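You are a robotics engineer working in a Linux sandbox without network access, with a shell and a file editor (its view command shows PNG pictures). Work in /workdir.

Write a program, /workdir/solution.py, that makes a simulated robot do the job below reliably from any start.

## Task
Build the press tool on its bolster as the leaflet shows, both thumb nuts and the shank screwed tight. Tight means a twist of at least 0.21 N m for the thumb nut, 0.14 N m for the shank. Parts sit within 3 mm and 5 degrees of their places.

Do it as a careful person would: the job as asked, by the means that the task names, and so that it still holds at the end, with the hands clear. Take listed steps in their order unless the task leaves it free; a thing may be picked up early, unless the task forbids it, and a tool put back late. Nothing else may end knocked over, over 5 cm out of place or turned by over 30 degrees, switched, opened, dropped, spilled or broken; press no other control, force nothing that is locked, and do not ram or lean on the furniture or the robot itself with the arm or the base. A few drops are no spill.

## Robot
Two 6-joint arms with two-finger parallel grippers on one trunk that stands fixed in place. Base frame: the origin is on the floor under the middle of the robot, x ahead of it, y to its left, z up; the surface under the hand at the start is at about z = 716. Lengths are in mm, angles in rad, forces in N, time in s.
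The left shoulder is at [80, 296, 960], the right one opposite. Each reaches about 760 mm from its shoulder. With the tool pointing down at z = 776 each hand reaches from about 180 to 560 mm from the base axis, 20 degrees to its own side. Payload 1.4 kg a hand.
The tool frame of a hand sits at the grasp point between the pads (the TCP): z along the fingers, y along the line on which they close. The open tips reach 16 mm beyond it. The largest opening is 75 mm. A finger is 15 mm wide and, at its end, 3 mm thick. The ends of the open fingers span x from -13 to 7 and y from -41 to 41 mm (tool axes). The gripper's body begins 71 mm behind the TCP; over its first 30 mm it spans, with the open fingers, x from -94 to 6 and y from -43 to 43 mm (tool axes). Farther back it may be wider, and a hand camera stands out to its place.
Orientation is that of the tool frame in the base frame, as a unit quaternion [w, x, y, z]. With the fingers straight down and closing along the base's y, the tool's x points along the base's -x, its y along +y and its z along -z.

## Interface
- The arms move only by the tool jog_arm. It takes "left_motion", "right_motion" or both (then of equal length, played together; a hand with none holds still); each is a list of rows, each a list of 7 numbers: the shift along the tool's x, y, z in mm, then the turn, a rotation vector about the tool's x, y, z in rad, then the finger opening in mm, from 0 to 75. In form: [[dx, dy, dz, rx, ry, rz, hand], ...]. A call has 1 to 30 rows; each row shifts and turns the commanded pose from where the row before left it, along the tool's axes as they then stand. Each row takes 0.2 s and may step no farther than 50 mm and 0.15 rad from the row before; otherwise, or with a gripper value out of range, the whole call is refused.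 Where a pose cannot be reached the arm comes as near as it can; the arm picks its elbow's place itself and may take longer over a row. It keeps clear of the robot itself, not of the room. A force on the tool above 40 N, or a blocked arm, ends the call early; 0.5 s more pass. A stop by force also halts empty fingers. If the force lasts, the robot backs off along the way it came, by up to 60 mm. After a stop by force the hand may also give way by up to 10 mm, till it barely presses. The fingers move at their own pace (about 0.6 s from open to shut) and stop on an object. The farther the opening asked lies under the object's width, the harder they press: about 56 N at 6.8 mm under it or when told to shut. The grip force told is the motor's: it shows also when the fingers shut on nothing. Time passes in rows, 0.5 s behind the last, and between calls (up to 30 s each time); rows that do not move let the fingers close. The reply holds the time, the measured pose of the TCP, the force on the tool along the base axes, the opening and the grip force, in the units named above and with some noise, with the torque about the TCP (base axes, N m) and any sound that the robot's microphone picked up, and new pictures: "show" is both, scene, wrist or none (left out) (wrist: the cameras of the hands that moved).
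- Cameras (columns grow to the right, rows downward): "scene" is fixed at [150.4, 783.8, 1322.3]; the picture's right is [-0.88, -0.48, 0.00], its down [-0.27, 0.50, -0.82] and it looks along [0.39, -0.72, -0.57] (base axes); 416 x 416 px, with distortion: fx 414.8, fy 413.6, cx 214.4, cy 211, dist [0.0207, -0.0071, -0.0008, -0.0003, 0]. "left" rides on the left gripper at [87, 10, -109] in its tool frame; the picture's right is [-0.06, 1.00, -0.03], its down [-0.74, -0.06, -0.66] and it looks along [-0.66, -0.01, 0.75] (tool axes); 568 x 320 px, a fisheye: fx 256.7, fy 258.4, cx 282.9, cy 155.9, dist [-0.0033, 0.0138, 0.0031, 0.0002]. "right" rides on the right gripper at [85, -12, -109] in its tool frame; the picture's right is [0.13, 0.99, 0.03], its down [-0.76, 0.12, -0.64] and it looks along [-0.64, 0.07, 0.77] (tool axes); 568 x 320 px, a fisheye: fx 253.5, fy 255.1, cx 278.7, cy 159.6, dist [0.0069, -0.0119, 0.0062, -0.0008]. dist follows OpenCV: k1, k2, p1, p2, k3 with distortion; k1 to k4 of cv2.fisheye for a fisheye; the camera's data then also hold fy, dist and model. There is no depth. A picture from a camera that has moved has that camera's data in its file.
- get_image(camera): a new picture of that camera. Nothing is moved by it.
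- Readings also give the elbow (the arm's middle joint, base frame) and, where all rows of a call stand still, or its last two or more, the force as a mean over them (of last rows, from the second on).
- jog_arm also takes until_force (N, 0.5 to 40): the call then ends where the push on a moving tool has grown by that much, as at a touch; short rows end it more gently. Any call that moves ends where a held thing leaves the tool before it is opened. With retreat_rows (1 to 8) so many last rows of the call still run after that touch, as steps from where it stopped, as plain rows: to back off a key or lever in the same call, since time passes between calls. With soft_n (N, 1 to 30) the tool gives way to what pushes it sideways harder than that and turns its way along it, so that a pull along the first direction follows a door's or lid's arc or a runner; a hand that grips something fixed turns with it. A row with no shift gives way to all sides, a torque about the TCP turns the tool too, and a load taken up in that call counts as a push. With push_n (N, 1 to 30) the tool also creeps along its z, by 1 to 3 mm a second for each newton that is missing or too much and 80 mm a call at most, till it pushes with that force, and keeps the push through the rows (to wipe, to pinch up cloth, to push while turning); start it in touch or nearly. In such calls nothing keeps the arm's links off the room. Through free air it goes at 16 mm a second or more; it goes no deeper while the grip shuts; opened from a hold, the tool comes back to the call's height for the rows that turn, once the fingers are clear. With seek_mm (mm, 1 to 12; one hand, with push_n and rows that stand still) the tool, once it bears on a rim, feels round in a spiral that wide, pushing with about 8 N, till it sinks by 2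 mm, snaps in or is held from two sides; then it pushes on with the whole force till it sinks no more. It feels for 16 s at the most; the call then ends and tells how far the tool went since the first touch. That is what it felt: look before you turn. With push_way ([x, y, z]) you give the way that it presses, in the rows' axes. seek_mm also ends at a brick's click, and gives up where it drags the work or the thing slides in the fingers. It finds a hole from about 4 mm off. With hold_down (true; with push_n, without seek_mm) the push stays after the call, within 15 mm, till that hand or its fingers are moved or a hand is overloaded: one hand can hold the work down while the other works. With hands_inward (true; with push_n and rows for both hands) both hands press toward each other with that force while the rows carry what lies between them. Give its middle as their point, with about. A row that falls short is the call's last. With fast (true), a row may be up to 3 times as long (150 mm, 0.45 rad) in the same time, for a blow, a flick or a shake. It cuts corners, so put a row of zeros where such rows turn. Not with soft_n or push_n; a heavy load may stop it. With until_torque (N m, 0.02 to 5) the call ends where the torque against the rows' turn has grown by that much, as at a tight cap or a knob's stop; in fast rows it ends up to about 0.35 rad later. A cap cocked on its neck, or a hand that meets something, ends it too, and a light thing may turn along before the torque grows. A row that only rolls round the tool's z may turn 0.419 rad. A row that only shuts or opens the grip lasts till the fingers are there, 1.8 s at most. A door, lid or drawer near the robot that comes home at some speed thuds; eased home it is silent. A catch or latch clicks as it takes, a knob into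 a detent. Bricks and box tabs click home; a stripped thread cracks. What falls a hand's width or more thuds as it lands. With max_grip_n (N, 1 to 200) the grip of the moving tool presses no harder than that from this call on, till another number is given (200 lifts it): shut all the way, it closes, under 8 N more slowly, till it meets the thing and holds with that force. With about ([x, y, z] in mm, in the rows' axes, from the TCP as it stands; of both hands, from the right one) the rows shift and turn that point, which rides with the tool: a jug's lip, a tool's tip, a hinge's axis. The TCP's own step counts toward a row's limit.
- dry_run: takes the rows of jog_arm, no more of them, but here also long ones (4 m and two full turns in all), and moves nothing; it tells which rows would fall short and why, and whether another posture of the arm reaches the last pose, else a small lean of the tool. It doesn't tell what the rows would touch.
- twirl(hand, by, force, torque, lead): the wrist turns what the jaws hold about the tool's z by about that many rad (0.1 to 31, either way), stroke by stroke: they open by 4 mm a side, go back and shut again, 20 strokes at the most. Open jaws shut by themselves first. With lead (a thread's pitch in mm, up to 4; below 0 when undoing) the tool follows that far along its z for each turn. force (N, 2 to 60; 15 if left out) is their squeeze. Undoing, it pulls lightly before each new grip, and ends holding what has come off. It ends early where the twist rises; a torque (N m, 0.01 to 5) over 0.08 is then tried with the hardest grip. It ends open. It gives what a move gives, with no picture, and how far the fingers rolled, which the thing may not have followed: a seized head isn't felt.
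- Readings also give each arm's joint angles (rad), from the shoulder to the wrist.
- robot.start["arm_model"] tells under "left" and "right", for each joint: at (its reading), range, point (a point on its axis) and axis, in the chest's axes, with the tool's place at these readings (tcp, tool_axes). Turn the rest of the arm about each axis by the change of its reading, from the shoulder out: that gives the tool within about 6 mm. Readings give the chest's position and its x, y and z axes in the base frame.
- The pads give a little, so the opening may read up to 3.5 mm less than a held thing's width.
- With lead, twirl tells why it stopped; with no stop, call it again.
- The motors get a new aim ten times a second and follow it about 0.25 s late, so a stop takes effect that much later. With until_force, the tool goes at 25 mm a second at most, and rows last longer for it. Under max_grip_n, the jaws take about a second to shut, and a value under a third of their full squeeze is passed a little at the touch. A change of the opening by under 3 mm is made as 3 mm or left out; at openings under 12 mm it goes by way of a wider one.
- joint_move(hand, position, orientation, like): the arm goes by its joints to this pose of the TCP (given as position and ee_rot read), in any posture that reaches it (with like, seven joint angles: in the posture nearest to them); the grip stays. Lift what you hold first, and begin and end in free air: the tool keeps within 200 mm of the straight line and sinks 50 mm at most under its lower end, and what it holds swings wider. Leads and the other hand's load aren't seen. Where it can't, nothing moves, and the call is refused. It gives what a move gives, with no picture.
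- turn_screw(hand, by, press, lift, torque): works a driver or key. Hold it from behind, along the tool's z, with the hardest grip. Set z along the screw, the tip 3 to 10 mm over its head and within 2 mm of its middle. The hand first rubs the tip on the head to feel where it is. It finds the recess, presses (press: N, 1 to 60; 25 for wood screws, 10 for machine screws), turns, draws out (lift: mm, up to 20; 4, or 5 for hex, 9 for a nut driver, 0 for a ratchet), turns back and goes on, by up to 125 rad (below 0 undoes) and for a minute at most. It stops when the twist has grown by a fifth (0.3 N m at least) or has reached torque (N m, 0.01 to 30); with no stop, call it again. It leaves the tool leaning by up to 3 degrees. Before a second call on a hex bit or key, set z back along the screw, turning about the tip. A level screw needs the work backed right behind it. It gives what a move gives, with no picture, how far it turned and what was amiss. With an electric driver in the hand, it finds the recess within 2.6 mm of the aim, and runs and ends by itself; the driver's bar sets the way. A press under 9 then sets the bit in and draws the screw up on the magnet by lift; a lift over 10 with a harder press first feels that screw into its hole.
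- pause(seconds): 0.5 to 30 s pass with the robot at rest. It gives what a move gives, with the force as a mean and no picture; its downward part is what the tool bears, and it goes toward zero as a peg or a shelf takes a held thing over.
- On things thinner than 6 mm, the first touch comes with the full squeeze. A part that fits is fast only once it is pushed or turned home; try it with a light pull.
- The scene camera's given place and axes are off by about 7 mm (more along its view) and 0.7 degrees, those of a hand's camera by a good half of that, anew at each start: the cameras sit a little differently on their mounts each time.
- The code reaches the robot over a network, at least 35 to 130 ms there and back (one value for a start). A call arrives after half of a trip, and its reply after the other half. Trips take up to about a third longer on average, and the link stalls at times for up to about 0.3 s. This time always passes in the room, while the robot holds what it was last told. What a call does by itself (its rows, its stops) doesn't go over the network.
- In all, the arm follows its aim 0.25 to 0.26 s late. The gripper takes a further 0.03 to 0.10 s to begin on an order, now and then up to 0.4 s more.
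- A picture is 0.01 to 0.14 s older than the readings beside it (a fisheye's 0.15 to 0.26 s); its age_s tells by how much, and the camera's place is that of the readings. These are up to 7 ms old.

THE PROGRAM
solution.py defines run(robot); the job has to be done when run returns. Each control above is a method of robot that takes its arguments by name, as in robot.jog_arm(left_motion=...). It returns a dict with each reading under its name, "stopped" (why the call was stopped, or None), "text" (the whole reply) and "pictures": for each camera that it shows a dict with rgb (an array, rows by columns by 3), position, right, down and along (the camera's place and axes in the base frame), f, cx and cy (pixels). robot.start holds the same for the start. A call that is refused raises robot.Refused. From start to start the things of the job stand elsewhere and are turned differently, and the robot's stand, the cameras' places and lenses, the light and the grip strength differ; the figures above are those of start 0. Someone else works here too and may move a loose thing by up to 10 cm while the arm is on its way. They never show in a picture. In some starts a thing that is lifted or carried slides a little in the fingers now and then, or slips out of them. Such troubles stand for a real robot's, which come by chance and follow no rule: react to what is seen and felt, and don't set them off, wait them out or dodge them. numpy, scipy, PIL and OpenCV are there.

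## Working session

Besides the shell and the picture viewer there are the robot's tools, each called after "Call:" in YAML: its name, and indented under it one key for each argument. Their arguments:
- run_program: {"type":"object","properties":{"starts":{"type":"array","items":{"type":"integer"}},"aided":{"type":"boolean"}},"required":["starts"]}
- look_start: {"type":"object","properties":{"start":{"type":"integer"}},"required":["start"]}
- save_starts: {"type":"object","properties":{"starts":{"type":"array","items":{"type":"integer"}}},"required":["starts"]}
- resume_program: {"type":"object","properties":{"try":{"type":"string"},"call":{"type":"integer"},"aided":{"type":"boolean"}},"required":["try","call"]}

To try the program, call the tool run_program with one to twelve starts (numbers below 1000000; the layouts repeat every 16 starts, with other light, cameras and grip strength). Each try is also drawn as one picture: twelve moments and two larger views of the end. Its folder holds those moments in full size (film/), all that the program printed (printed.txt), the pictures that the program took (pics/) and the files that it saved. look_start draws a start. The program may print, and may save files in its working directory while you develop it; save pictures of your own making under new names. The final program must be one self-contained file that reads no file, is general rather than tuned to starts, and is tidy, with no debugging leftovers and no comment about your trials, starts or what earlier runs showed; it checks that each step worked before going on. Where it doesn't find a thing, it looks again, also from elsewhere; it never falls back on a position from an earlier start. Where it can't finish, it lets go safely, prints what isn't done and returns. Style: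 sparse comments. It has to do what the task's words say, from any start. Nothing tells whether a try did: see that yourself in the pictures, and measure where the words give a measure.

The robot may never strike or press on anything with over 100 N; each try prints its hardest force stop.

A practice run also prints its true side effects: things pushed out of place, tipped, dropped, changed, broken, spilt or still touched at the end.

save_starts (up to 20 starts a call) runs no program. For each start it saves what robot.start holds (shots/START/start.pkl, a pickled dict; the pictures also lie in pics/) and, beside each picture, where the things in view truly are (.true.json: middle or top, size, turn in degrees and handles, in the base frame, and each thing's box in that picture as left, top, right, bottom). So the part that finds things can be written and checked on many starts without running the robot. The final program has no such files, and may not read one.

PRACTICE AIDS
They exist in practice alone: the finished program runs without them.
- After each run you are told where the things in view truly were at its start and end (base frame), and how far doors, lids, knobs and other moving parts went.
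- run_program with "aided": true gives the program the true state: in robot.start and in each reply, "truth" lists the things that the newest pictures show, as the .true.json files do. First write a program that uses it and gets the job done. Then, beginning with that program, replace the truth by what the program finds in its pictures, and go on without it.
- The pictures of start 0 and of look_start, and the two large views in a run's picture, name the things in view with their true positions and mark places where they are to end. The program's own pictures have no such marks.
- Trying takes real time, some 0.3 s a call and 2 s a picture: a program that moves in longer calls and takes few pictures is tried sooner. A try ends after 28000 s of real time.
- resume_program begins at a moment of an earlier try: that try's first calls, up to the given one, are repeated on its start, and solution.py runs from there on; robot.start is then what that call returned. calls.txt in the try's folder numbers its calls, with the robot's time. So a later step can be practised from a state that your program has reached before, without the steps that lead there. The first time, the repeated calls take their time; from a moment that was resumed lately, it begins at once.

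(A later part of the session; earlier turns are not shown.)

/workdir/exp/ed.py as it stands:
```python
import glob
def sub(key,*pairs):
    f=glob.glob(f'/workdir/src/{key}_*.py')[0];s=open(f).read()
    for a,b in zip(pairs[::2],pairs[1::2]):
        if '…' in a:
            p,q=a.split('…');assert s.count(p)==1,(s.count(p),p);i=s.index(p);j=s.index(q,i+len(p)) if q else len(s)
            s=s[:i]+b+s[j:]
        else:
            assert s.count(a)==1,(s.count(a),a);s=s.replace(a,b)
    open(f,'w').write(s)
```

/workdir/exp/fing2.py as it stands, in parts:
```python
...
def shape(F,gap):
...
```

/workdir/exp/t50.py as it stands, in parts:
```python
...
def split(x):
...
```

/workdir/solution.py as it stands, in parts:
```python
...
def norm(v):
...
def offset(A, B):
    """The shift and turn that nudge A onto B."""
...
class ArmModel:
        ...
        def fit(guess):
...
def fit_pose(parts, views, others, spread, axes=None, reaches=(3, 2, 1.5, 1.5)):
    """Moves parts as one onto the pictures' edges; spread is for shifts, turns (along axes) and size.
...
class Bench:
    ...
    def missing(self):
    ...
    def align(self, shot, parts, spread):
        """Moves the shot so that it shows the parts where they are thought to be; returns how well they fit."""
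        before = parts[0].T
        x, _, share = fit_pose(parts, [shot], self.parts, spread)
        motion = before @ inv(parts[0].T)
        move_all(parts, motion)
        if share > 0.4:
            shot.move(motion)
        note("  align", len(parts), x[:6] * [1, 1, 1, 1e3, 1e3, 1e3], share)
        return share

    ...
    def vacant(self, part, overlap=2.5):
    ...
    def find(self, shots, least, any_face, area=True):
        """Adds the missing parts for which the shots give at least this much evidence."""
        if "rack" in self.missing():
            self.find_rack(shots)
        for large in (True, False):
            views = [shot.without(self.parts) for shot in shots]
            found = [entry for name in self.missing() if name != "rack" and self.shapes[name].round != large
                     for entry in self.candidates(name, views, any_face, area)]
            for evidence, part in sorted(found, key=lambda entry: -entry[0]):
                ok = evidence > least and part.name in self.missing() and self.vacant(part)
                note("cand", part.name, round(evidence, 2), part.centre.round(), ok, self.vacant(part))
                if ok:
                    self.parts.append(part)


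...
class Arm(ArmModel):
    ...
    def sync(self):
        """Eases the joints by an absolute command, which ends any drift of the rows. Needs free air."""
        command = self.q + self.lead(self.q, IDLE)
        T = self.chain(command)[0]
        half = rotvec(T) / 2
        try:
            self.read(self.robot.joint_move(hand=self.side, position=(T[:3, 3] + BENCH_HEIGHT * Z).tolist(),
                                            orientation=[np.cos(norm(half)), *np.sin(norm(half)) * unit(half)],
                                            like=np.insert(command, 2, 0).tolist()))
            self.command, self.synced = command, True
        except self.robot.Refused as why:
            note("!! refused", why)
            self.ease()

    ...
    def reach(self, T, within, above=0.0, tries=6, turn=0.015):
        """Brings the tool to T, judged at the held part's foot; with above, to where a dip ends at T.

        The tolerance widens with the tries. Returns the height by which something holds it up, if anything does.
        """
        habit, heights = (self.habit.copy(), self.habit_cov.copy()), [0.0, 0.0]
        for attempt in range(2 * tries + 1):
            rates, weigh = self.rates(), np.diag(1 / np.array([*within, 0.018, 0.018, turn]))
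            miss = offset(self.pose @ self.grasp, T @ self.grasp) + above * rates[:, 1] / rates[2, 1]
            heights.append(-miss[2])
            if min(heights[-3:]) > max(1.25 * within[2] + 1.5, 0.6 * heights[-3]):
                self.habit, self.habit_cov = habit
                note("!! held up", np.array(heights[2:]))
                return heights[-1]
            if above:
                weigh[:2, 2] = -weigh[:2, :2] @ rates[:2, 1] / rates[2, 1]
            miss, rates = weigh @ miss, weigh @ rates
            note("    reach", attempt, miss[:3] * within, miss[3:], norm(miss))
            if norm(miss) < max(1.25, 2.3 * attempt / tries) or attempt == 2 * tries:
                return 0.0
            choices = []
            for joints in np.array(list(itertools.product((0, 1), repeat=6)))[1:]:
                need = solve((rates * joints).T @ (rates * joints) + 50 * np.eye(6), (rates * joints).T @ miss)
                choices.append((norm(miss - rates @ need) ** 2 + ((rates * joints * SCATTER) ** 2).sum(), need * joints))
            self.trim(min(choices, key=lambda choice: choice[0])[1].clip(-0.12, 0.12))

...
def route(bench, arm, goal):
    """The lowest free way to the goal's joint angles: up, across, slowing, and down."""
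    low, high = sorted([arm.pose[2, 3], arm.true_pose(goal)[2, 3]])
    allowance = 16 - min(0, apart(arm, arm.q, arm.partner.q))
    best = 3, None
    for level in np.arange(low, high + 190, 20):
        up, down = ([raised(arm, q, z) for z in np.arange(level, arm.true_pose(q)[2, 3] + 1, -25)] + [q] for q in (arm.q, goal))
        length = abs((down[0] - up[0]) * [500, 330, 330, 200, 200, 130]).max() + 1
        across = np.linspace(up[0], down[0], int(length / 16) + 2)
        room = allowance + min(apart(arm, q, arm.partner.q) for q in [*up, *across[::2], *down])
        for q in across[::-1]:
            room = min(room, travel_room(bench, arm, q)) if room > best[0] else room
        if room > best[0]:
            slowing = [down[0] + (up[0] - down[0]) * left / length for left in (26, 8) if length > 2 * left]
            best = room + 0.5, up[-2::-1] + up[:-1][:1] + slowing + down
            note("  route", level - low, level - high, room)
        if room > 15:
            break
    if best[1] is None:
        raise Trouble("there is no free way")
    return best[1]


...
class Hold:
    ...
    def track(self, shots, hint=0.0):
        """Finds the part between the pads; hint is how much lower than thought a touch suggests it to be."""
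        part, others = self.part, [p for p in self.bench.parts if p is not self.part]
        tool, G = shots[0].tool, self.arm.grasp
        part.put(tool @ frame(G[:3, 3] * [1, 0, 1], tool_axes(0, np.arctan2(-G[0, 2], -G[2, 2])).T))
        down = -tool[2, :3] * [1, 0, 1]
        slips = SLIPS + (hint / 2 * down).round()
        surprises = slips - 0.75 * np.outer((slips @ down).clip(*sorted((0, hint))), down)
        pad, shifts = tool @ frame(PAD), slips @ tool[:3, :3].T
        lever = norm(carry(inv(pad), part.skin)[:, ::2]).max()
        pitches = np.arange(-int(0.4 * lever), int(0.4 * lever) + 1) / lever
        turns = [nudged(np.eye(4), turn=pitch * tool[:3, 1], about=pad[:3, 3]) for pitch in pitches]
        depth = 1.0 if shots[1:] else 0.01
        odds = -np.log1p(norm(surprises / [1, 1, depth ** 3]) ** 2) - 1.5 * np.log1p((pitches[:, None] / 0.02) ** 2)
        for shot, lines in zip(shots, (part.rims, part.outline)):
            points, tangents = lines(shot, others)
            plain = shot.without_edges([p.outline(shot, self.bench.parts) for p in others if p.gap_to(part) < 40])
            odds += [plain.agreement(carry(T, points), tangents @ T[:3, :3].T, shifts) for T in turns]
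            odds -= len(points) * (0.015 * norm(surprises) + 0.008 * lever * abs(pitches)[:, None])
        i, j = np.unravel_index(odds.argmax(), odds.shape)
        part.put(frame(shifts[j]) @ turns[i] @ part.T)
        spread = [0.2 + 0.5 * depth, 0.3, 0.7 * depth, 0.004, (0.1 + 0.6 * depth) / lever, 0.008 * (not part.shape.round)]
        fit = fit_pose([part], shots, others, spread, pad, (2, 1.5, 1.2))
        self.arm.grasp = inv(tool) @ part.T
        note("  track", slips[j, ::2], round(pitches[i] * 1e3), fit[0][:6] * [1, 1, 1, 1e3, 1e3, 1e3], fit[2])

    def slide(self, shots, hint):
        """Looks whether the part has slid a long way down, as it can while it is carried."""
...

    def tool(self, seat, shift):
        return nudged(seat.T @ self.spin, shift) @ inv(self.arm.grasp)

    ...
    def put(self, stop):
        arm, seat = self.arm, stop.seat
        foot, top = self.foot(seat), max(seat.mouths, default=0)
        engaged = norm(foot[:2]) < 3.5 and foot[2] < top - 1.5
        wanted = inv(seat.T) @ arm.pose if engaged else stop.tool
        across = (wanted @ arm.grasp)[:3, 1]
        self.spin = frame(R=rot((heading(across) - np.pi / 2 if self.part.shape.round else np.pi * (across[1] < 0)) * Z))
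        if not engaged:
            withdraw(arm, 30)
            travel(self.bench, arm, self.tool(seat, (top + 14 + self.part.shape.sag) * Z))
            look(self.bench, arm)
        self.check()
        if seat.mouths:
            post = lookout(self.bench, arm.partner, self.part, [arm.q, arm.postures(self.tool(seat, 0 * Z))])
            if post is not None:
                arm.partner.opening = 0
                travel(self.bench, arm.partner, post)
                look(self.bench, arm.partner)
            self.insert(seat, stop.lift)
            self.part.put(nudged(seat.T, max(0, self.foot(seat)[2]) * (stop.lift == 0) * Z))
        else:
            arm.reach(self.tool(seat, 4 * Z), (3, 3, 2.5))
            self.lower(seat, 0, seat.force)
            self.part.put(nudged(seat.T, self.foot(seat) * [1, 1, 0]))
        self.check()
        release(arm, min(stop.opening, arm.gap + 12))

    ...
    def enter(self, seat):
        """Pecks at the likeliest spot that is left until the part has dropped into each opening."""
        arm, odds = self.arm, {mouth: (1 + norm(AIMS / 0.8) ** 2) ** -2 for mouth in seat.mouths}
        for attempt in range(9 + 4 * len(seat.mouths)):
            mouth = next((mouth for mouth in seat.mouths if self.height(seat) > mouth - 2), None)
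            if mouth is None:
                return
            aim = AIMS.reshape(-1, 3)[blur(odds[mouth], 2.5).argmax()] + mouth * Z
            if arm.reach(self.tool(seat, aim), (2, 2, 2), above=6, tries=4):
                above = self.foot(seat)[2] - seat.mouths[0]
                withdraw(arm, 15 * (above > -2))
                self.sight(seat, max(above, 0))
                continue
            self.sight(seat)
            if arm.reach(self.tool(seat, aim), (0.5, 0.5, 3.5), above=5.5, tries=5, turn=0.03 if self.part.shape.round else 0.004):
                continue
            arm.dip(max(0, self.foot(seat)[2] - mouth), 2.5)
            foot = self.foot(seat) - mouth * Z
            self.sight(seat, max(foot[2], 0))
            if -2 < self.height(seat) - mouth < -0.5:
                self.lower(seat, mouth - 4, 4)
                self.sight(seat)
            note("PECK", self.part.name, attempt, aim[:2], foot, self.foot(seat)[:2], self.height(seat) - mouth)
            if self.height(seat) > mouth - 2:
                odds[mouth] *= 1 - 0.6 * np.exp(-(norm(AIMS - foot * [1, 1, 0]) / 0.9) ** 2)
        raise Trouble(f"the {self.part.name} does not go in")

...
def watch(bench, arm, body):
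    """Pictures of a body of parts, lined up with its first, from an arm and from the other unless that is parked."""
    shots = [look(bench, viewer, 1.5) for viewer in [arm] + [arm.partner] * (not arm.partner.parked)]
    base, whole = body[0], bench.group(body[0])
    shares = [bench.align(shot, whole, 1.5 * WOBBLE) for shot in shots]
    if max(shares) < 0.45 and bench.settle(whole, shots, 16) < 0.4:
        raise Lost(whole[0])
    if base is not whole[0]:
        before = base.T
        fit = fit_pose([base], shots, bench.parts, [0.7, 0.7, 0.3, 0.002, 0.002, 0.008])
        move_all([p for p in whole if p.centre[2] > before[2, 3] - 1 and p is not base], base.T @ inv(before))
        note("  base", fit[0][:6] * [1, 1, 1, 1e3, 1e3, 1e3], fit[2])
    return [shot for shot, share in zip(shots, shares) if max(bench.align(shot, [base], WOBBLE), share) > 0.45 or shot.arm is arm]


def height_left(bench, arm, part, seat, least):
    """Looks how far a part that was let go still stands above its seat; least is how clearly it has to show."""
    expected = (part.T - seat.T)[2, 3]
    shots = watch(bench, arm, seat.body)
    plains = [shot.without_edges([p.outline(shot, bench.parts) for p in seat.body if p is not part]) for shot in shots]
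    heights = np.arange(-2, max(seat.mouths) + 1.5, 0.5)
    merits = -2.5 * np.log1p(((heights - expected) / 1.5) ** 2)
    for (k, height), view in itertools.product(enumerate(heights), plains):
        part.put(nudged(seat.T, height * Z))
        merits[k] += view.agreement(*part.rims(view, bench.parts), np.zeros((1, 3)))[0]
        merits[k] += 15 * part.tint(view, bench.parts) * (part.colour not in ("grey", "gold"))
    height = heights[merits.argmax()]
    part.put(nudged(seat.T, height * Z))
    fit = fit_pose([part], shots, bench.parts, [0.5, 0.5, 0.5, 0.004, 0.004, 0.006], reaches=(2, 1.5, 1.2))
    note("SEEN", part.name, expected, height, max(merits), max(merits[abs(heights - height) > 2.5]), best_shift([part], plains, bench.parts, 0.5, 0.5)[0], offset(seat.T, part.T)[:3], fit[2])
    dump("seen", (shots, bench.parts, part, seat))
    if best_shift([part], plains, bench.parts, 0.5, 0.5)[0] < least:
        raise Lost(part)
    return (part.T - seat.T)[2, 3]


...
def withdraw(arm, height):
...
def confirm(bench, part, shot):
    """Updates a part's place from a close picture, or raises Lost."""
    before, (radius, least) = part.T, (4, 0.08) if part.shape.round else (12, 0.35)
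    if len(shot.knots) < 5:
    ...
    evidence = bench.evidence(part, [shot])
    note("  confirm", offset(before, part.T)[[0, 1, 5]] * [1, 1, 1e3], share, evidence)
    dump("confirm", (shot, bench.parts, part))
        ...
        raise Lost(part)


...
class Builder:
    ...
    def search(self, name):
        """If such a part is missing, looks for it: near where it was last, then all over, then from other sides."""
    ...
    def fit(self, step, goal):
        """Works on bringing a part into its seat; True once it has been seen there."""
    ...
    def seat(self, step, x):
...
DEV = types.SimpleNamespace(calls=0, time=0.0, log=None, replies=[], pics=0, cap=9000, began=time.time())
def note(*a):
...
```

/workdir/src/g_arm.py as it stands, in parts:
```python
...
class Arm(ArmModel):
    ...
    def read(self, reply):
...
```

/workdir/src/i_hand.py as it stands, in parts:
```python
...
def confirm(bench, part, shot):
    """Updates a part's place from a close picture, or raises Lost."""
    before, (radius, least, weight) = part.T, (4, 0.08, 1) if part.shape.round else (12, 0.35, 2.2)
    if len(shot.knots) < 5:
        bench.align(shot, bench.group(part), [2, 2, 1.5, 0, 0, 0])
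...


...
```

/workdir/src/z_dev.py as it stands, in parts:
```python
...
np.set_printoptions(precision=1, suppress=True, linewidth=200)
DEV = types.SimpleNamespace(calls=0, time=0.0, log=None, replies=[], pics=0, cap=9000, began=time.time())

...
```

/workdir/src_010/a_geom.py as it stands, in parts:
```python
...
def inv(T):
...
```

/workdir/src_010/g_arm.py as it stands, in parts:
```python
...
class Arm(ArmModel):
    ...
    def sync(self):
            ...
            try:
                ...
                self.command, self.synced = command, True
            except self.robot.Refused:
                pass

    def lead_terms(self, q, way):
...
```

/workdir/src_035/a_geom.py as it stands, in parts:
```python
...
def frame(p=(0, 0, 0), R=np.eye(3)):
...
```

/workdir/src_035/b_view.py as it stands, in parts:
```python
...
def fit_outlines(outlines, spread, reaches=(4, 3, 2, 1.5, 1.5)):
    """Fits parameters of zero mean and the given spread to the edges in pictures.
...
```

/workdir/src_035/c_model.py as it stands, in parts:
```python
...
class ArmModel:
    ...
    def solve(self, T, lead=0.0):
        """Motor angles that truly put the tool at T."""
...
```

```bash
cd /workdir; cat > exp/t73.py <<'E'
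import re,sys,glob,numpy as np
num=lambda s:[float(x) for x in re.findall(r'-?\d+\.?\d*(?:e[-+]?\d+)?',s)]
for d in sorted(sum((glob.glob(f'/workdir/runs/{r}_start*/log.txt') for r in sys.argv[1:]),[])):
    L=open(d).read().splitlines();o=[]
    for i,l in enumerate(L[:-3]):
        if ' look ' in l and num(l)[2]>=8 and 'align' in L[i+1] and 'align' in L[i+2] and 'align' in L[i+3] and 'align' in L[i+4] or 0:
            a=num(L[i+1]);o.append((a[0],np.hypot(a[3],a[4]),a[-1]))
        elif ' look ' in l and num(l)[2]>=8 and 'align' in L[i+1] and 'base' in L[min(i+4,len(L)-1)]:
            a=num(L[i+1]);o.append((a[0],np.hypot(a[3],a[4]),a[-1]))
    if len(o)>8: print(d.split('/')[-2],len(o),' '.join(f'{np.median(c[:,1]):.1f}/{np.median(c[:,2]):.2f}' for c in np.array_split(np.array(o),8)))
E
python exp/t73.py 034 035 036 037
```

```text
034_start208 83 0.1/0.97 0.4/0.87 0.4/0.91 0.2/0.95 0.2/0.85 0.2/0.88 0.6/0.88 0.8/0.82
034_start209 56 0.4/0.96 0.4/0.95 0.1/0.93 0.2/0.94 0.4/0.86 0.7/0.86 0.5/0.93 0.4/0.87
034_start211 41 0.1/0.94 0.1/0.93 0.2/0.92 0.3/0.94 0.1/0.83 0.2/0.90 0.2/0.84 0.3/0.89
034_start215 44 0.4/0.93 0.2/0.94 0.3/0.89 0.4/0.90 0.4/0.82 0.3/0.80 0.6/0.84 0.3/0.89
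034_start216 81 0.1/0.93 0.1/0.91 0.2/0.88 0.2/0.91 0.5/0.93 0.2/0.92 0.6/0.88 0.6/0.86
034_start217 18 0.2/0.85 0.4/0.84 0.3/0.91 0.3/0.94 0.3/0.89 0.2/0.94 0.2/0.94 0.1/0.90
034_start218 51 0.2/0.94 0.4/0.85 0.2/0.88 0.2/0.94 0.2/0.92 0.7/0.88 0.3/0.89 0.4/0.84
034_start219 139 0.2/0.95 0.3/0.95 0.1/0.97 0.1/0.98 0.2/0.98 0.3/0.97 1.2/0.90 1.1/0.91
034_start220 122 0.2/0.96 0.5/0.91 0.4/0.89 0.6/0.91 0.4/0.89 0.6/0.88 0.7/0.84 0.5/0.83
034_start223 32 0.2/0.94 0.2/0.78 0.2/0.94 0.4/0.94 0.4/0.88 0.5/0.85 0.5/0.88 0.2/0.89
035_start224 78 0.3/0.92 0.6/0.90 0.2/0.88 0.1/0.90 0.3/0.90 0.2/0.89 0.4/0.87 0.6/0.85
035_start227 30 0.4/0.96 0.3/0.91 0.1/0.89 0.3/0.82 0.4/0.78 0.5/0.83 0.7/0.82 0.6/0.86
035_start228 28 0.5/0.93 0.2/0.96 0.6/0.90 0.7/0.90 0.6/0.88 0.1/0.86 0.4/0.87 0.4/0.87
035_start230 60 0.3/0.96 0.5/0.92 0.4/0.94 0.4/0.95 0.2/0.94 0.7/0.87 1.1/0.89 0.8/0.88
035_start231 54 0.2/0.94 0.2/0.95 0.4/0.95 0.3/0.93 0.4/0.90 0.5/0.91 0.4/0.92 0.1/0.88
035_start233 66 0.4/0.96 0.2/0.93 0.2/0.94 0.2/0.94 0.1/0.94 0.2/0.91 0.3/0.90 0.6/0.84
035_start235 25 0.5/0.93 0.2/0.95 0.7/0.88 0.5/0.84 0.4/0.84 0.0/0.88 0.7/0.80 0.5/0.88
035_start236 97 0.1/0.98 0.5/0.88 0.3/0.90 0.3/0.94 0.3/0.93 0.6/0.83 0.3/0.87 0.5/0.87
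035_start237 61 0.5/0.94 0.4/0.91 0.1/0.92 0.6/0.88 0.8/0.84 0.9/0.84 1.6/0.86 0.8/0.84
035_start238 39 0.1/0.94 0.2/0.92 0.4/0.92 0.4/0.92 0.5/0.88 0.8/0.88 0.4/0.89 0.7/0.89
036_start18 20 0.5/0.76 0.5/0.76 0.5/0.76 0.5/0.77 0.5/0.77 0.7/0.74 2.6/0.70 2.6/0.71
037_start18 57 2.0/0.84 2.1/0.83 2.6/0.61 1.1/0.60 1.1/0.61 1.2/0.60 1.2/0.60 1.0/0.62
```

```bash
cd /workdir/exp; export OMP_NUM_THREADS=1; cat > p73.py <<'E'
from ed import sub
sub('g','''        The tolerance widens with the tries. Returns the height by which something holds it up, if anything does.
        """
        habit, heights = (self.habit.copy(), self.habit_cov.copy()), [0.0, 0.0]
''','''        The tolerance widens with the tries. Returns how far above or beside T something stops it, if anything does.
        """
        habit, gaps = (self.habit.copy(), self.habit_cov.copy()), [np.zeros(2)] * 2
''','''            heights.append(-miss[2])
…            if above:''','''            gaps.append(np.array([-miss[2], norm(miss[:2])]))
            if any(np.min(gaps[-3:], 0) > np.maximum([1.25 * within[2] + 1.5, within[0] + 4], [0.6, 0.7] * gaps[-3])):
                self.habit, self.habit_cov = habit
                note("!! held up", np.array(gaps[2:])[:, 0], np.array(gaps[2:])[:, 1])
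                return max(gaps[-1])
''','''        except self.robot.Refused as why:
            note("!! refused", why)
''','''        except self.robot.Refused:
            note("!! refused", sys.exc_info()[1])
''')
sub('h','        if room > 15:\n            break','        if room > 20:\n            break')
sub('i','''    def tool(self, seat, shift):''','''    def engaged(self, seat):
        foot = self.foot(seat)
        return norm(foot[:2]) < 3.5 and foot[2] < max(seat.mouths, default=0) - 1.5

    def tool(self, seat, shift):''','''        arm, seat = self.arm, stop.seat
        foot, top = self.foot(seat), max(seat.mouths, default=0)
        engaged = norm(foot[:2]) < 3.5 and foot[2] < top - 1.5
''','''        arm, seat = self.arm, stop.seat
        engaged, top = self.engaged(seat), max(seat.mouths, default=0)
''','withdraw(arm, 15 * (above > -2))','withdraw(arm, 0 if above < -2 and self.engaged(seat) else 15 - min(above, 0))',
'for attempt in range(9 + 4','for _ in range(9 + 4','self.part.name, attempt, aim','self.part.name, _, aim',
'        fit = fit_pose([part], shots, others, spread, pad','        DEV.fit = fit_pose([part], shots, others, spread, pad',
'fit[0][:6] * [1, 1, 1, 1e3, 1e3, 1e3], fit[2])\n\n    def slide','DEV.fit[0][:6] * [1, 1, 1, 1e3, 1e3, 1e3], DEV.fit[2])\n\n    def slide',
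'        fit = fit_pose([base]','        DEV.fit = fit_pose([base]','note("  base", fit[0][:6] * [1, 1, 1, 1e3, 1e3, 1e3], fit[2])','note("  base", DEV.fit[0][:6] * [1, 1, 1, 1e3, 1e3, 1e3], DEV.fit[2])',
'    fit = fit_pose([part], shots, bench.parts, [0.5','    DEV.fit = fit_pose([part], shots, bench.parts, [0.5','offset(seat.T, part.T)[:3], fit[2])','offset(seat.T, part.T)[:3], DEV.fit[2])',
'''    before, (radius, least, weight) = part.T, (4, 0.08, 1) if part.shape.round else (12, 0.35, 2.2)
''','''    note("  was", setattr(DEV, "before", part.T) or part.centre)
    radius, least, weight = (4, 0.08, 1) if part.shape.round else (12, 0.35, 2.2)
''','offset(before, part.T)[[0, 1, 5]]','offset(DEV.before, part.T)[[0, 1, 5]]')
sub('f','''        x, _, share = fit_pose(parts, [shot], self.parts, spread)
''','''        *_, share = DEV.fit = fit_pose(parts, [shot], self.parts, spread)
''','len(parts), x[:6] *','len(parts), DEV.fit[0][:6] *','''                ok = evidence > least and part.name in self.missing() and self.vacant(part)
                note("cand", part.name, round(evidence, 2), part.centre.round(), ok, self.vacant(part))
                if ok:
''','''                note("cand", part.name, round(evidence, 2), part.centre.round(), evidence > least and part.name in self.missing() and self.vacant(part), self.vacant(part))
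                if evidence > least and part.name in self.missing() and self.vacant(part):
''')
E
python p73.py; cd ..; sed -i "s|    text = re.sub(r'(?m)^ \*(note\|dump)\\\\(.\*\\\\n', '', text).rstrip() + '\\\\n'|&\n    text = re.sub(r'DEV\\\\.\\\\w+ = ', '', text)\n    assert 'DEV' not in text|" build.py; sed -n 4,8p build.py; python build.py final; python -m pyflakes solution.py 2>&1 | head; awk 'length>130' solution.py | wc -l; awk 'length>120' solution.py | wc -l; grep -n "covariance\|fit_pose(" solution.py | cut -c1-170
```

```text
if sys.argv[1:] == ['final']:
    text = re.sub(r'(?m)^ *(note|dump)\(.*\n', '', text).rstrip() + '\n'
    text = re.sub(r'DEV\.\w+ = ', '', text)
    assert 'DEV' not in text
else:
2325 lines 119515 bytes
python3.13: No module named pyflakes
1
28
290:    Returns x, its covariance and the share of the outline that lies on edges.
609:    covariance = inv(H[:first_mark, :first_mark])
611:        arm.error_cov = covariance[n * k:, n * k:][:n, :n]
834:def fit_pose(parts, views, others, spread, axes=None, reaches=(3, 2, 1.5, 1.5)):
837:    Returns the correction, its covariance and the share of the outline that fits.
854:    x, covariance, share = fit_outlines(outlines, np.maximum(np.append(spread, 0)[:7], 1e-5), reaches)
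857:    return x, covariance, share
932:        fits = [fit_pose([part], nearest_views(shots, part.centre, 8), [], ON_BENCH + [0.04], reaches=(4, 3, 2, 1.5, 1.5))
1007:        return fit_pose(parts, views, others, ANYHOW if ledge else ON_BENCH, frame(parts[0].centre))[2]
1018:        *_, share = fit_pose(parts, [shot], self.parts, spread)
1079:            fit_pose([part], views, self.parts, [0.7, 0.7, 0, 0.03, 0.03, 0])
1691:        fit_pose([part], shots, others, spread, pad, (2, 1.5, 1.2))
1846:        fit_pose([base], shots, bench.parts, [0.7, 0.7, 0.3, 0.002, 0.002, 0.008])
1864:    fit_pose([part], shots, bench.parts, [0.5, 0.5, 0.5, 0.004, 0.004, 0.006], reaches=(2, 1.5, 1.2))
```

```bash
cd /workdir; cat > exp/t74.py <<'E'
import re,sys,glob,numpy as np
num=lambda s:[float(x) for x in re.findall(r'-?\d+\.?\d*(?:e[-+]?\d+)?',s)]
for d in sorted(sum((glob.glob(f'/workdir/runs/{r}_start*/log.txt') for r in sys.argv[1:]),[])):
    o=[];g=[]
    for l in open(d):
        if re.search(r'\]\s+reach \d',l):
            a=num(l)
            if a[2]==0: g=[0,0];done=0
            g.append(np.hypot(a[3],a[4]))
            if not done and min(g[-3:])>max(4.5,.7*g[-3]): o.append(f'{int(a[0])}:{np.round(g[2:],1)}');done=1
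    print(d.split('/')[-2],len(o),*o[:6])
E
python exp/t74.py 034 035 036 | grep -v " 0$"; cat > exp/lint.py <<'E'
import ast,re,collections
src=open('/workdir/solution.py').read();tree=ast.parse(src)
words=collections.Counter(re.findall(r'\w+',src))
for n in ast.walk(tree):
    if isinstance(n,(ast.FunctionDef,ast.ClassDef)) and words[n.name]<2 and not n.name.startswith('__'): print('unused def',n.name)
    if isinstance(n,(ast.Import,ast.ImportFrom)):
        for a in n.names:
            if words[(a.asname or a.name)]<2: print('unused import',a.name)
    if isinstance(n,ast.FunctionDef):
        st={x.id for x in ast.walk(n) if isinstance(x,ast.Name) and isinstance(x.ctx,ast.Store)}|{a.arg for a in n.args.args}
        ld={x.id for x in ast.walk(n) if isinstance(x,ast.Name) and isinstance(x.ctx,ast.Load)}
        if st-ld-{'_'}: print(n.name,n.lineno,st-ld)
loads={x.attr for x in ast.walk(tree) if isinstance(x,ast.Attribute) and isinstance(x.ctx,ast.Load)}
print('attrs',{x.attr for x in ast.walk(tree) if isinstance(x,ast.Attribute) and isinstance(x.ctx,ast.Store)}-loads)
names={x.id for x in ast.walk(tree) if isinstance(x,ast.Name) and isinstance(x.ctx,ast.Load)}
print('globals',{x.id for n in tree.body if isinstance(n,ast.Assign) for t in n.targets for x in ast.walk(t) if isinstance(x,ast.Name)}-names)
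print('methods',[m.name for c in tree.body if isinstance(c,ast.ClassDef) for m in c.body if isinstance(m,ast.FunctionDef) and m.name not in loads and not m.name.startswith('__')])
import builtins
defined={x.id for x in ast.walk(tree) if isinstance(x,ast.Name) and isinstance(x.ctx,ast.Store)}|{a.arg for a in ast.walk(tree) if isinstance(a,ast.arg)}|{n.name for n in ast.walk(tree) if isinstance(n,(ast.FunctionDef,ast.ClassDef,ast.ExceptHandler))}|{a.asname or a.name for a in ast.walk(tree) if isinstance(a,ast.alias)}|set(dir(builtins))
print('undefined',names-defined)
E
python exp/lint.py; grep -n "fit_outlines(" solution.py; awk 'length>120 {print FILENAME": "NR": "length}' solution.py | wc -l
```

```text
034_start208 3 929:[3.3 5.  4.6 4.9] 979:[28.7  9.   9.1  8.8] 1090:[ 7.2  5.2 11.5]
034_start211 1 846:[5.5 7.9 6. ]
035_start230 1 666:[5.9 7.1 4.5]
035_start236 1 1613:[11.4  5.5 10.5 12.9]
036_start18 1 436:[2.4 7.9 4.3 7.3 8.3 6.8]
find_leaflet 965 {'self'}
survey_poses 2126 {'self'}
attrs set()
globals set()
methods ['fit']
undefined set()
286:def fit_outlines(outlines, spread, reaches=(4, 3, 2, 1.5, 1.5)):
469:            x, _, share = fit_outlines(
854:    x, covariance, share = fit_outlines(outlines, np.maximum(np.append(spread, 0)[:7], 1e-5), reaches)
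28
```

```bash
cd /workdir; sed -n 30,130p src/a_geom.py; cat src/c_model.py; sed -n 95,120p src/d_calib.py
```

```text
# ---------------------------------------------------------------- geometry

def norm(v):
    return np.sqrt((np.asarray(v) ** 2).sum(-1))


def unit(v):
    return v / (norm(v)[..., None] + 1e-12)


def cross(a, b):
    return a[..., [1, 2, 0]] * b[..., [2, 0, 1]] - a[..., [2, 0, 1]] * b[..., [1, 2, 0]]


def wrap(angle, period=2 * np.pi):
    return (angle + period / 2) % period - period / 2


def rot(v):
    return cv2.Rodrigues(np.array(v, float))[0]


def rotvec(R):
    return cv2.Rodrigues(np.array(R[:3, :3], float))[0].ravel()


def quat_matrix(q):
    v = np.array(q[1:], float)
    return rot(unit(v) * 2 * np.arctan2(norm(v), q[0]))


def frame(p=(0, 0, 0), R=np.eye(3)):
    T = np.eye(4)
    T[:3, :3], T[:3, 3] = R, p
    return T


def carry(T, points):
    return np.asarray(points, float) @ T[:3, :3].T + T[:3, 3]


def nudged(T, shift=(0, 0, 0), turn=(0, 0, 0), about=None):
    """T turned about a point (its origin by default) and shifted, in world axes."""
    R = rot(turn)
    about = T[:3, 3] if about is None else about
    return frame(about + R @ (T[:3, 3] - about) + shift, R @ T[:3, :3])


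def offset(A, B):
    """The shift and turn that nudge A onto B."""
    return np.concatenate([B[:3, 3] - A[:3, 3], rotvec(B[:3, :3] @ A[:3, :3].T)])


def heading(v):
    return np.arctan2(v[1], v[0])


def spokes(count, start=0.0):
    a = start + np.arange(count) * 2 * np.pi / count
    return np.stack([np.cos(a), np.sin(a), 0 * a], 1)


def segment(a, b, step):
    """Points along a line, and its direction at each."""
    a, b = np.array(a, float), np.array(b, float)
    n = max(1, int(round(norm(b - a) / step)))
    return a + np.outer((np.arange(n) + 0.5) / n, b - a), np.tile(unit(b - a), (n, 1))


def corners(xs, ys, zs):
    return np.array(list(itertools.product(xs, ys, zs)), float)


class Solid:
    """A convex body."""

    def __init__(self, points, planes=None):
        self.points = np.asarray(points, float)
        self.planes = np.unique(ConvexHull(self.points).equations.round(6), axis=0) if planes is None else planes
        self.centre = (self.points.max(0) + self.points.min(0)) / 2
        self.radius = norm(self.points - self.centre).max()

    def at(self, T):
        normals = self.planes[:, :3] @ T[:3, :3].T
        return Solid(carry(T, self.points), np.column_stack([normals, self.planes[:, 3] - normals @ T[:3, 3]]))

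    def distance(self, points):
        return (points @ self.planes[:, :3].T + self.planes[:, 3]).max(-1)

    def hides(self, eye, points, grow=0.0):
        """Which of the points lie behind or in the body as seen from eye."""
        room = grow - self.planes[:, :3] @ eye - self.planes[:, 3]
        rate = (points - eye) @ self.planes[:, :3].T + 1e-9
        t = room / rate
        return np.where(rate < 0, t, 0).max(-1) < np.where(rate > 0, t, 1).min(-1).clip(None, 1)


# ---------------------------------------------------------------- the arm's model

JOINTS = [0, 1, 3, 4, 5, 6]
MIDWAY = np.array([0, 0.5, 1.5, 1.1, 1.57, 0])
FRICTION = np.array([7, 28, 17, 13, 14, 14]) * 1e-3  # how far a joint trails its command
STIFFNESS = np.array([80, 80, 80, 10, 10, 10]) * 1e3  # N mm / rad
BENCH_HEIGHT = 720.0
TIP = 15.5
WRIST = np.array([-44, 0, -166.3])
SHOULDER_OFFSET, UPPER_ARM, FOREARM, WRIST_LINK, STRAIGHT_ELBOW = 20.0, 264.0, 252.2, 74.0, 0.24

# Rows: joint offset, give under weight, give under drive, gear error, slack, base pose, flange pose, stretch.
ERROR_MEAN = 1e-3 * np.array([[0, 10, 0, 0, 0, 0], [0, 0, 1, 6.9, 3.2, 0], [-0.4, -1.9, -0.8, -1.1, -1.1, -1.1],
                              [0, 12, 7, 4, 3.5, -2], [2.2, 0, 0, 2.3, 2, 2.1], [0, 0, -3e3, 0, -17, 0],
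                              [0, 0, 0, 1.4, -2.9, 0], [-7, 0, 0, 0, 0, 0]])
ERROR_SPREAD = 1e-3 * np.array([[25, 20, 20, 50, 35, 50], [0.1, 1.5, 2.5, 3, 2.5, 0.1], [0.3] * 6, [3, 8, 8, 6, 5, 2],
                                [0.6] * 6, [10e3, 8e3, 12e3, 10, 10, 1], [3e3, 3e3, 5e3, 8, 8, 8], [16, 2, 2, 3, 4, 2]])

# A finger's outline as its camera sees it, with y counted from the pad.
FINGER_OUTLINE = np.array([[-40.8, 0, -34.3], [-8.3, 0, 14.5], [4.8, 0, 15.1], [7.3, 1.85, 12.0],
                           [7.3, 6.6, -14.8], [6.9, 19.2, -44.0], [8.5, 22.8, -57.3]])
FINGER = [[(x, y, TIP) for x in (-8.5, 6) for y in (0, 2.5)] + [(x, y, -15) for x in (-28, 7) for y in (0, 7)],
          [(x, y, -15) for x in (-28, 7) for y in (0, 7)]
          + [(7, 20, -44), (-48, 14, -44), *corners((-62, 8), (0, 23), (-58, -71))],
          corners((-94, -60), (0, 12), (-58, -71))]

# Balls that cover the arm: (link, share of its length, offset, radius), (x, y, z, radius), and one for the camera.
LINK_BALLS = np.array([[1, 0.5, 0, 45], [1, 0.75, 0, 45], [2, 0, 0, 51], [2, 0.17, 45, 45], [2, 0.34, 43, 46],
                       [2, 0.5, 37, 40], [2, 0.67, 24, 40], [2, 0.84, 17, 47], [3, 0, -4, 54], [3, 1, 27, 40]])
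HAND_BALLS = np.array([[-49, 0, -158, 24], [-39, 0, -112, 38], [-74, 18, -75, 24], [-74, -18, -75, 24], [-10, 22, -69, 18],
                       [-10, -22, -69, 18], [-34, 0, -34, 17], [-6, 0, -28, 17], [1, 0, 12, 5], [47, 0, -126, 4]])
BALL_RADII = np.array([*LINK_BALLS[:, 3], *HAND_BALLS[:, 3], 12])
FINGERS = {side: [Solid(np.array(points) * [1, side, 1]) for points in FINGER] for side in (1, -1)}


def camera_pose(picture):
    return frame(picture["position"], rot(rotvec(np.array([picture[k] for k in ("right", "down", "along")]).T)))


class ArmModel:
    """Where the tool is read to be, and where it truly is, for given motor angles."""

    def __init__(self, side, start):
        given = start["arm_model"][side]
        chest = np.array(start["chest position"]) - BENCH_HEIGHT * Z
        self.side = side
        self.zero = np.array(given["at"])[JOINTS]
        self.limits = np.array(given["range"])[JOINTS].T
        self.pivots = np.array(given["point"])[JOINTS] + chest
        self.axes = unit(np.array(given["axis"])[JOINTS])
        self.home = frame(given["tcp"] + chest, rot(rotvec(np.array(given["tool_axes"]).T)))
        self.mount = inv(self.home) @ frame(-BENCH_HEIGHT * Z) @ camera_pose(start["pictures"][side])
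        self.base = self.pivots[0] * [1, 1, 0]
        self.error = ERROR_MEAN.copy()
        self.error_cov = np.diag(ERROR_SPREAD.ravel() ** 2)
        self.bias = np.zeros(6)
        self.white = np.ones(3)
        eye = self.mount[:3, 3]
        self.housing = [Solid(corners((-94, 10), (-43, 43), (-66, -101))),
                        Solid(corners((-90, -10), (-34, 34), (-101, -200)))]
        self.camera = [Solid(corners((-14, 14), (-14, 14), (-28, 0))).at(self.mount),
                       Solid(corners((-12, eye[0] + 8), (eye[1] - 8, eye[1] + 8), (eye[2] - 22, eye[2] - 3)))]

    def chain(self, q):
        """The tool's pose as read, its Jacobian and the joints' places."""
        R, t = np.eye(3), np.zeros(3)
        axes, pivots = np.empty((2, 6, 3))
        for i, (axis, pivot, angle) in enumerate(zip(self.axes, self.pivots, q - self.zero)):
            axes[i], pivots[i] = R @ axis, R @ pivot + t
            R = R @ rot(axis * angle)
            t = pivots[i] - R @ pivot
        T = frame(t, R) @ self.home
        return T, np.vstack([cross(axes, T[:3, 3] - pivots).T, axes.T]), pivots

    def weight(self, q):
        """The torque that the arm's own weight puts on each joint, in N m."""
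        T, J, pivots = self.chain(q)
        centres = np.vstack([(pivots[1:4] + pivots[2:5]) / 2, pivots[5] + 30 * T[:3, 2]])
        borne = np.array([1.5, 1.0, 0.5, 1.1]) * (np.array([1, 2, 3, 5]) >= np.arange(6)[:, None])
        levers = borne @ centres - borne.sum(1)[:, None] * pivots
        return 9.81e-3 * (cross(levers, -Z) * J[3:].T).sum(1)

    def error_terms(self, q, lead):
        weight = self.weight(q)
        slack = np.tanh((weight - 1e-3 * STIFFNESS * lead) / 0.12)
        return np.array([np.ones(6), weight, lead / FRICTION, q - MIDWAY, slack])

    def true_pose(self, q, lead=0.0, slopes=False):
        """The tool's true pose; lead is how far the joints' commands are ahead of them."""
        terms = self.error_terms(q, lead)
        T, J, pivots = self.chain(q + (self.error[:5] * terms).sum(0))
        base, flange, stretch = self.error[5:]
        by_stretch = np.kron(np.eye(6, 3), (T[:3, 3] - self.base - 300 * X)[:2])
        T = nudged(T, base[:3] + by_stretch[:3] @ stretch, base[3:], pivots[0]) @ frame(flange[:3], rot(flange[3:]))
        if not slopes:
            return nudged(T, self.bias[:3], self.bias[3:])
        by_base = np.eye(6)
        by_base[:3, 3:] = cross(np.eye(3), T[:3, 3] - pivots[0]).T
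        return T, np.hstack([*(J * term for term in terms), by_base, np.kron(np.eye(2), T[:3, :3]), by_stretch])

    def postures(self, T):
        """Rough joint angles for any number of tool poses, in closed form."""
        T = nudged(np.eye(4), -self.error[5, :3], -self.error[5, 3:], self.pivots[0]) @ T
        wrist = T[..., :3, :3] @ (WRIST - self.error[6, :3]) + T[..., :3, 3] - self.base
        out, way = unit(wrist * [1, 1, 0]), self.axes[0, 2]
        across = np.einsum("...i,...ij->j...", cross(Z, out), T[..., :3, :3])
        pitch = np.arctan2((out * T[..., :3, 2]).sum(-1), T[..., 2, 2]) % (2 * np.pi)
        span = (wrist[..., 2] - self.pivots[1, 2] + 1j * (norm(wrist[..., :2]) - SHOULDER_OFFSET)
                - WRIST_LINK * np.exp(1j * pitch))
        bend = np.arccos(((abs(span) ** 2 - UPPER_ARM ** 2 - FOREARM ** 2) / (2 * UPPER_ARM * FOREARM)).clip(-1, 1))
        shoulder, elbow = np.angle(span / (UPPER_ARM + FOREARM * np.exp(1j * bend))), bend + STRAIGHT_ELBOW
        return np.stack([way * np.arctan2(out[..., 1], out[..., 0]), shoulder, elbow, pitch - shoulder - elbow,
                         np.arccos(way * across[2].clip(-1, 1)), way * np.arctan2(*across[:2])], -1) - self.error[0]

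    def solve(self, T, lead=0.0):
        """Motor angles that truly put the tool at T."""
        q, scale = self.postures(T), np.array([1, 1, 1, 250, 250, 250])
        for _ in range(15):
            q[2] = max(q[2], STRAIGHT_ELBOW + 0.1)
            miss, J = offset(self.true_pose(q, lead), T) * scale, self.chain(q)[1] * scale[:, None]
            if norm(miss) < 0.05:
                return q
            q += solve(J.T @ J + 4 * np.eye(6), J.T @ miss).clip(-0.3, 0.3)
        raise Trouble(f"the {self.side} arm cannot reach that far")

    def leeway(self, q):
        """How far the nearest joint is from its limit, or the elbow from nearly straight."""
        return np.minimum(np.minimum(q - self.limits[0], self.limits[1] - q).min(-1), q[..., 2] - STRAIGHT_ELBOW - 0.22)

    def hand(self, gap):
        return [solid.at(frame(side * gap / 2 * Y)) for side in (1, -1) for solid in FINGERS[side]] + self.housing

    def balls(self, q):
        """Centres of the balls that cover the arm, as the robot reads it."""
        T, _, pivots = self.chain(q)
        links = LINK_BALLS[:, 0].astype(int)
        along = pivots[links + 1] - pivots[links]
        outward = unit(cross(along, cross(Z, pivots[1] - pivots[0])))
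        return np.vstack([pivots[links] + LINK_BALLS[:, 1:2] * along + LINK_BALLS[:, 2:3] * outward,
                          carry(T, HAND_BALLS[:, :3]), carry(T @ self.mount, [3, 2, -16])])

    def fit_mount(self, pictures):
        """Corrects the camera's place and colour cast by the fingers in (picture, opening) pairs."""
        def outline(gap, guess, x):
            ends = [(FINGER_OUTLINE + (gap + 0.4 + x[6]) / 2 * Y) * [1, side, 1] for side in (1, -1)]
            lines = [segment(a, b, 2.2) for e in ends for a, b in list(zip(e, e[1:]))[0 if gap > 30 else 2:]]
            points, tangents = (np.vstack(column) for column in zip(*lines))
            return carry(nudged(np.eye(4), guess + x[:3], x[3:6], self.mount[:3, 3]), points), tangents

        def fit(guess):
            x, _, share = fit_outlines(
                lambda x: [(view, *outline(gap, guess, x), lambda y, gap=gap: outline(gap, guess, y)[0]) for view, gap in views],
                [4, 3, 4, 0.005, 0.005, 0.005, 0.3], (14, 10, 7, 5, 3, 2, 2, 1.5))
            return share, nudged(np.eye(4), guess + x[:3], x[3:6], self.mount[:3, 3])

        views = [(View(picture, self.mount), gap) for picture, gap in pictures]
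        fits = [fit(guess) for guess in sorted(corners((0, -6, 6), (0, -5, 5, -10, 10), (0, -8, 8)), key=norm)]
        best = max(share for share, _ in fits)
        note("MOUNT", best, fits[0][0])
        if best < 0.5:
            raise Trouble(f"the {self.side} camera does not make out its fingers")
        self.mount = inv(next(motion for share, motion in fits if share > best - 0.03)) @ self.mount
        face = corners([7], (-12, -9, 9, 12), (-40, -45, -50))
        grey = np.median([view.sample(view.pixels(face + np.sign(face) * gap / 2 * Y)[None])
                          for view, gap in ((View(p, self.mount), gap) for p, gap in pictures)], (1, 2)).sum(0)
        self.white = grey / grey.mean()


    graph = sparse.coo_matrix((np.ones(len(links)), np.array(links).T), (len(places),) * 2)
    label = connected_components(graph, directed=False)[1]
    kept = np.flatnonzero(np.bincount(label) >= 2)
    marks = np.array([np.median(places[label == k], 0) for k in kept])
    labels = np.split(label, np.cumsum([len(shot.knots) for shot in shots])[:-1])
    n = ERROR_MEAN.size
    spread = np.concatenate([ERROR_SPREAD.ravel()] * len(arms) + [WOBBLE] * len(shots) + [np.full(marks.size, 50)])
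    first_shot, first_mark = n * len(arms), len(spread) - marks.size
    for narrow in np.geomspace(width, 0.6, rounds):
        state = np.concatenate([(arm.error - ERROR_MEAN).ravel() for arm in arms]
                               + [shot.wobble for shot in shots] + [np.zeros(marks.size)])
        H, g = np.diag(spread ** -2), -state / spread ** 2
        for k, (shot, seen) in enumerate(zip(shots, labels)):
            which = np.flatnonzero(np.isin(seen, kept))
            index = np.searchsorted(kept, seen[which])
            miss, by_pose, by_mark = shot.sightings(which, marks[index], narrow)
            J = np.zeros((len(miss), len(spread)))
            J[:, n * arms.index(shot.arm):][:, :n] = by_pose @ shot.slopes
            J[:, first_shot + 6 * k:][:, :6] = by_pose
            for row, m in enumerate(index):
                J[2 * row:2 * row + 2, first_mark + 2 * m:][:, :2] = by_mark[row]
            H, g = H + J.T @ J, g + J.T @ miss
        step = solve(H, g)
        marks += step[first_mark:].reshape(-1, 2)
        for k, arm in enumerate(arms):
            arm.error += step[n * k:][:n].reshape(-1, 6)
```

```bash
cd /workdir/exp; export OMP_NUM_THREADS=1; cat > p74.py <<'E'
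from ed import sub
sub('b','Returns x, its covariance and the share','Returns x and the share','    information, share = prior, 0.0\n','','return x, inv(prior), 0.0','return x, 0.0',
'''            information = (J.T * weight) @ J + prior
            step = solve(information, (J.T''','''            step = solve((J.T * weight) @ J + prior, (J.T''','''        share = np.mean(np.minimum(2 * trust, 1) * (abs(miss - J @ step) < 0.8))
    return x, inv(information), share''','''    return x, np.mean(np.minimum(2 * trust, 1) * (abs(miss - J @ step) < 0.8))''')
sub('c','x, _, share = fit_outlines(','x, share = fit_outlines(')
sub('e','Returns the correction, its covariance and the share','Returns the correction and the share','x, covariance, share = fit_outlines','x, share = fit_outlines','return x, covariance, share','return x, share')
sub('f','for x, _, share in fits','for x, share in fits','frame(parts[0].centre))[2]','frame(parts[0].centre))[1]','*_, share = DEV.fit','_, share = DEV.fit')
E
python p74.py; sed -i 's/DEV.fit\[2\]/DEV.fit[1]/g' ../src/i_hand.py; grep -n "fit_pose(" ../src/*.py | cut -c1-120; time ./par.sh t20.py 96 97 98 3 100 5 102 7 104 9 10 11 108 109 110 111 | cut -c1-330
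```

```text
../src/e_parts.py:179:def fit_pose(parts, views, others, spread, axes=None, reaches=(3, 2, 1.5, 1.5)):
../src/f_bench.py:73:        fits = [fit_pose([part], nearest_views(shots, part.centre, 8), [], ON_BENCH + [0.04], reach
../src/f_bench.py:148:        return fit_pose(parts, views, others, ANYHOW if ledge else ON_BENCH, frame(parts[0].centre
../src/f_bench.py:159:        _, share = DEV.fit = fit_pose(parts, [shot], self.parts, spread)
../src/f_bench.py:223:            fit_pose([part], views, self.parts, [0.7, 0.7, 0, 0.03, 0.03, 0])
../src/i_hand.py:46:        DEV.fit = fit_pose([part], shots, others, spread, pad, (2, 1.5, 1.2))
../src/i_hand.py:208:        DEV.fit = fit_pose([base], shots, bench.parts, [0.7, 0.7, 0.3, 0.002, 0.002, 0.008])
../src/i_hand.py:227:    DEV.fit = fit_pose([part], shots, bench.parts, [0.5, 0.5, 0.5, 0.004, 0.004, 0.006], reaches=(2
0 15 str:Rr36>R18(5.6) spr:L42(6.3) [12l12] [12l12] [12l12]
1 18 [12l12] [12l12] [13r12]
2 24 dow:R54(6.8) dow:L42(4.9) die:L48(7.1) spa:R48^(6.1) spa:pil!L36>pil!L30>DRAG[-47.  11.   0.][-----------000000000----------------------------------------------]>L42^(22.1) str:R0>L48(7.2) spr:DRAG[-128.   11.    0.][--------------------------------------
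3 15 thi:R48(5.9) [13r12] [12l12] [11r12]
4 13 thi:L0>R-12(5.4) thi:L36(5.2) [10r18] [9r18] sha:L96>R-42(8.2) [11r24]
5 17 thi:L6(4.6) [13r12] [12l12] sha:L-54(4.7) [12r12]
6 12 str:Rr19>R36(5.7) thi:L42(5.5) [10l30] [13l12] sha:Lr148>L-42(6.9) [9l18]
7 20 [12r12] [12l12] sha:L108>R-42(6.0) [13r12]
8 12 hea:sha!R-66>R48(9.1) [10l12] [11l12] sha:R-90>L-42(5.7) [10l12]
9 13 spr:L42^(5.2) [12r12] [12l12] sha:R-102>R-42(6.2) [12r12]
10 13 [12r12] [12r12] sha:R-90>R-42(5.5) [12r12]
11 13 [12r12] [12r12] [12r12]
12 12 die:R0>L30(6.6) pun:R24>L24(4.7) thi:L36>R42(9.4) [7l30] [11l12] [8l24]
13 16 die:Rr23>R12(5.6) [12r12] [12r12] sha:Lr174>R-42(6.5) [13r12]
14 19 thi:L24>R0(5.2) [12r12] [13r12] sha:L66(5.3) [12r12]
15 23 thi:L-18>L0(4.8) [12l12] [13l12] sha:Lr169>L66(7.3) [12l12]
real	2m15.948s
user	4m14.872s
sys	0m0.536s
```

```bash
cd /workdir; sed -i 's/cap=9000/cap=10000/' src/z_dev.py; rm -rf src_038; cp -r src src_038; python build.py
```

```text
2463 lines 126615 bytes
```

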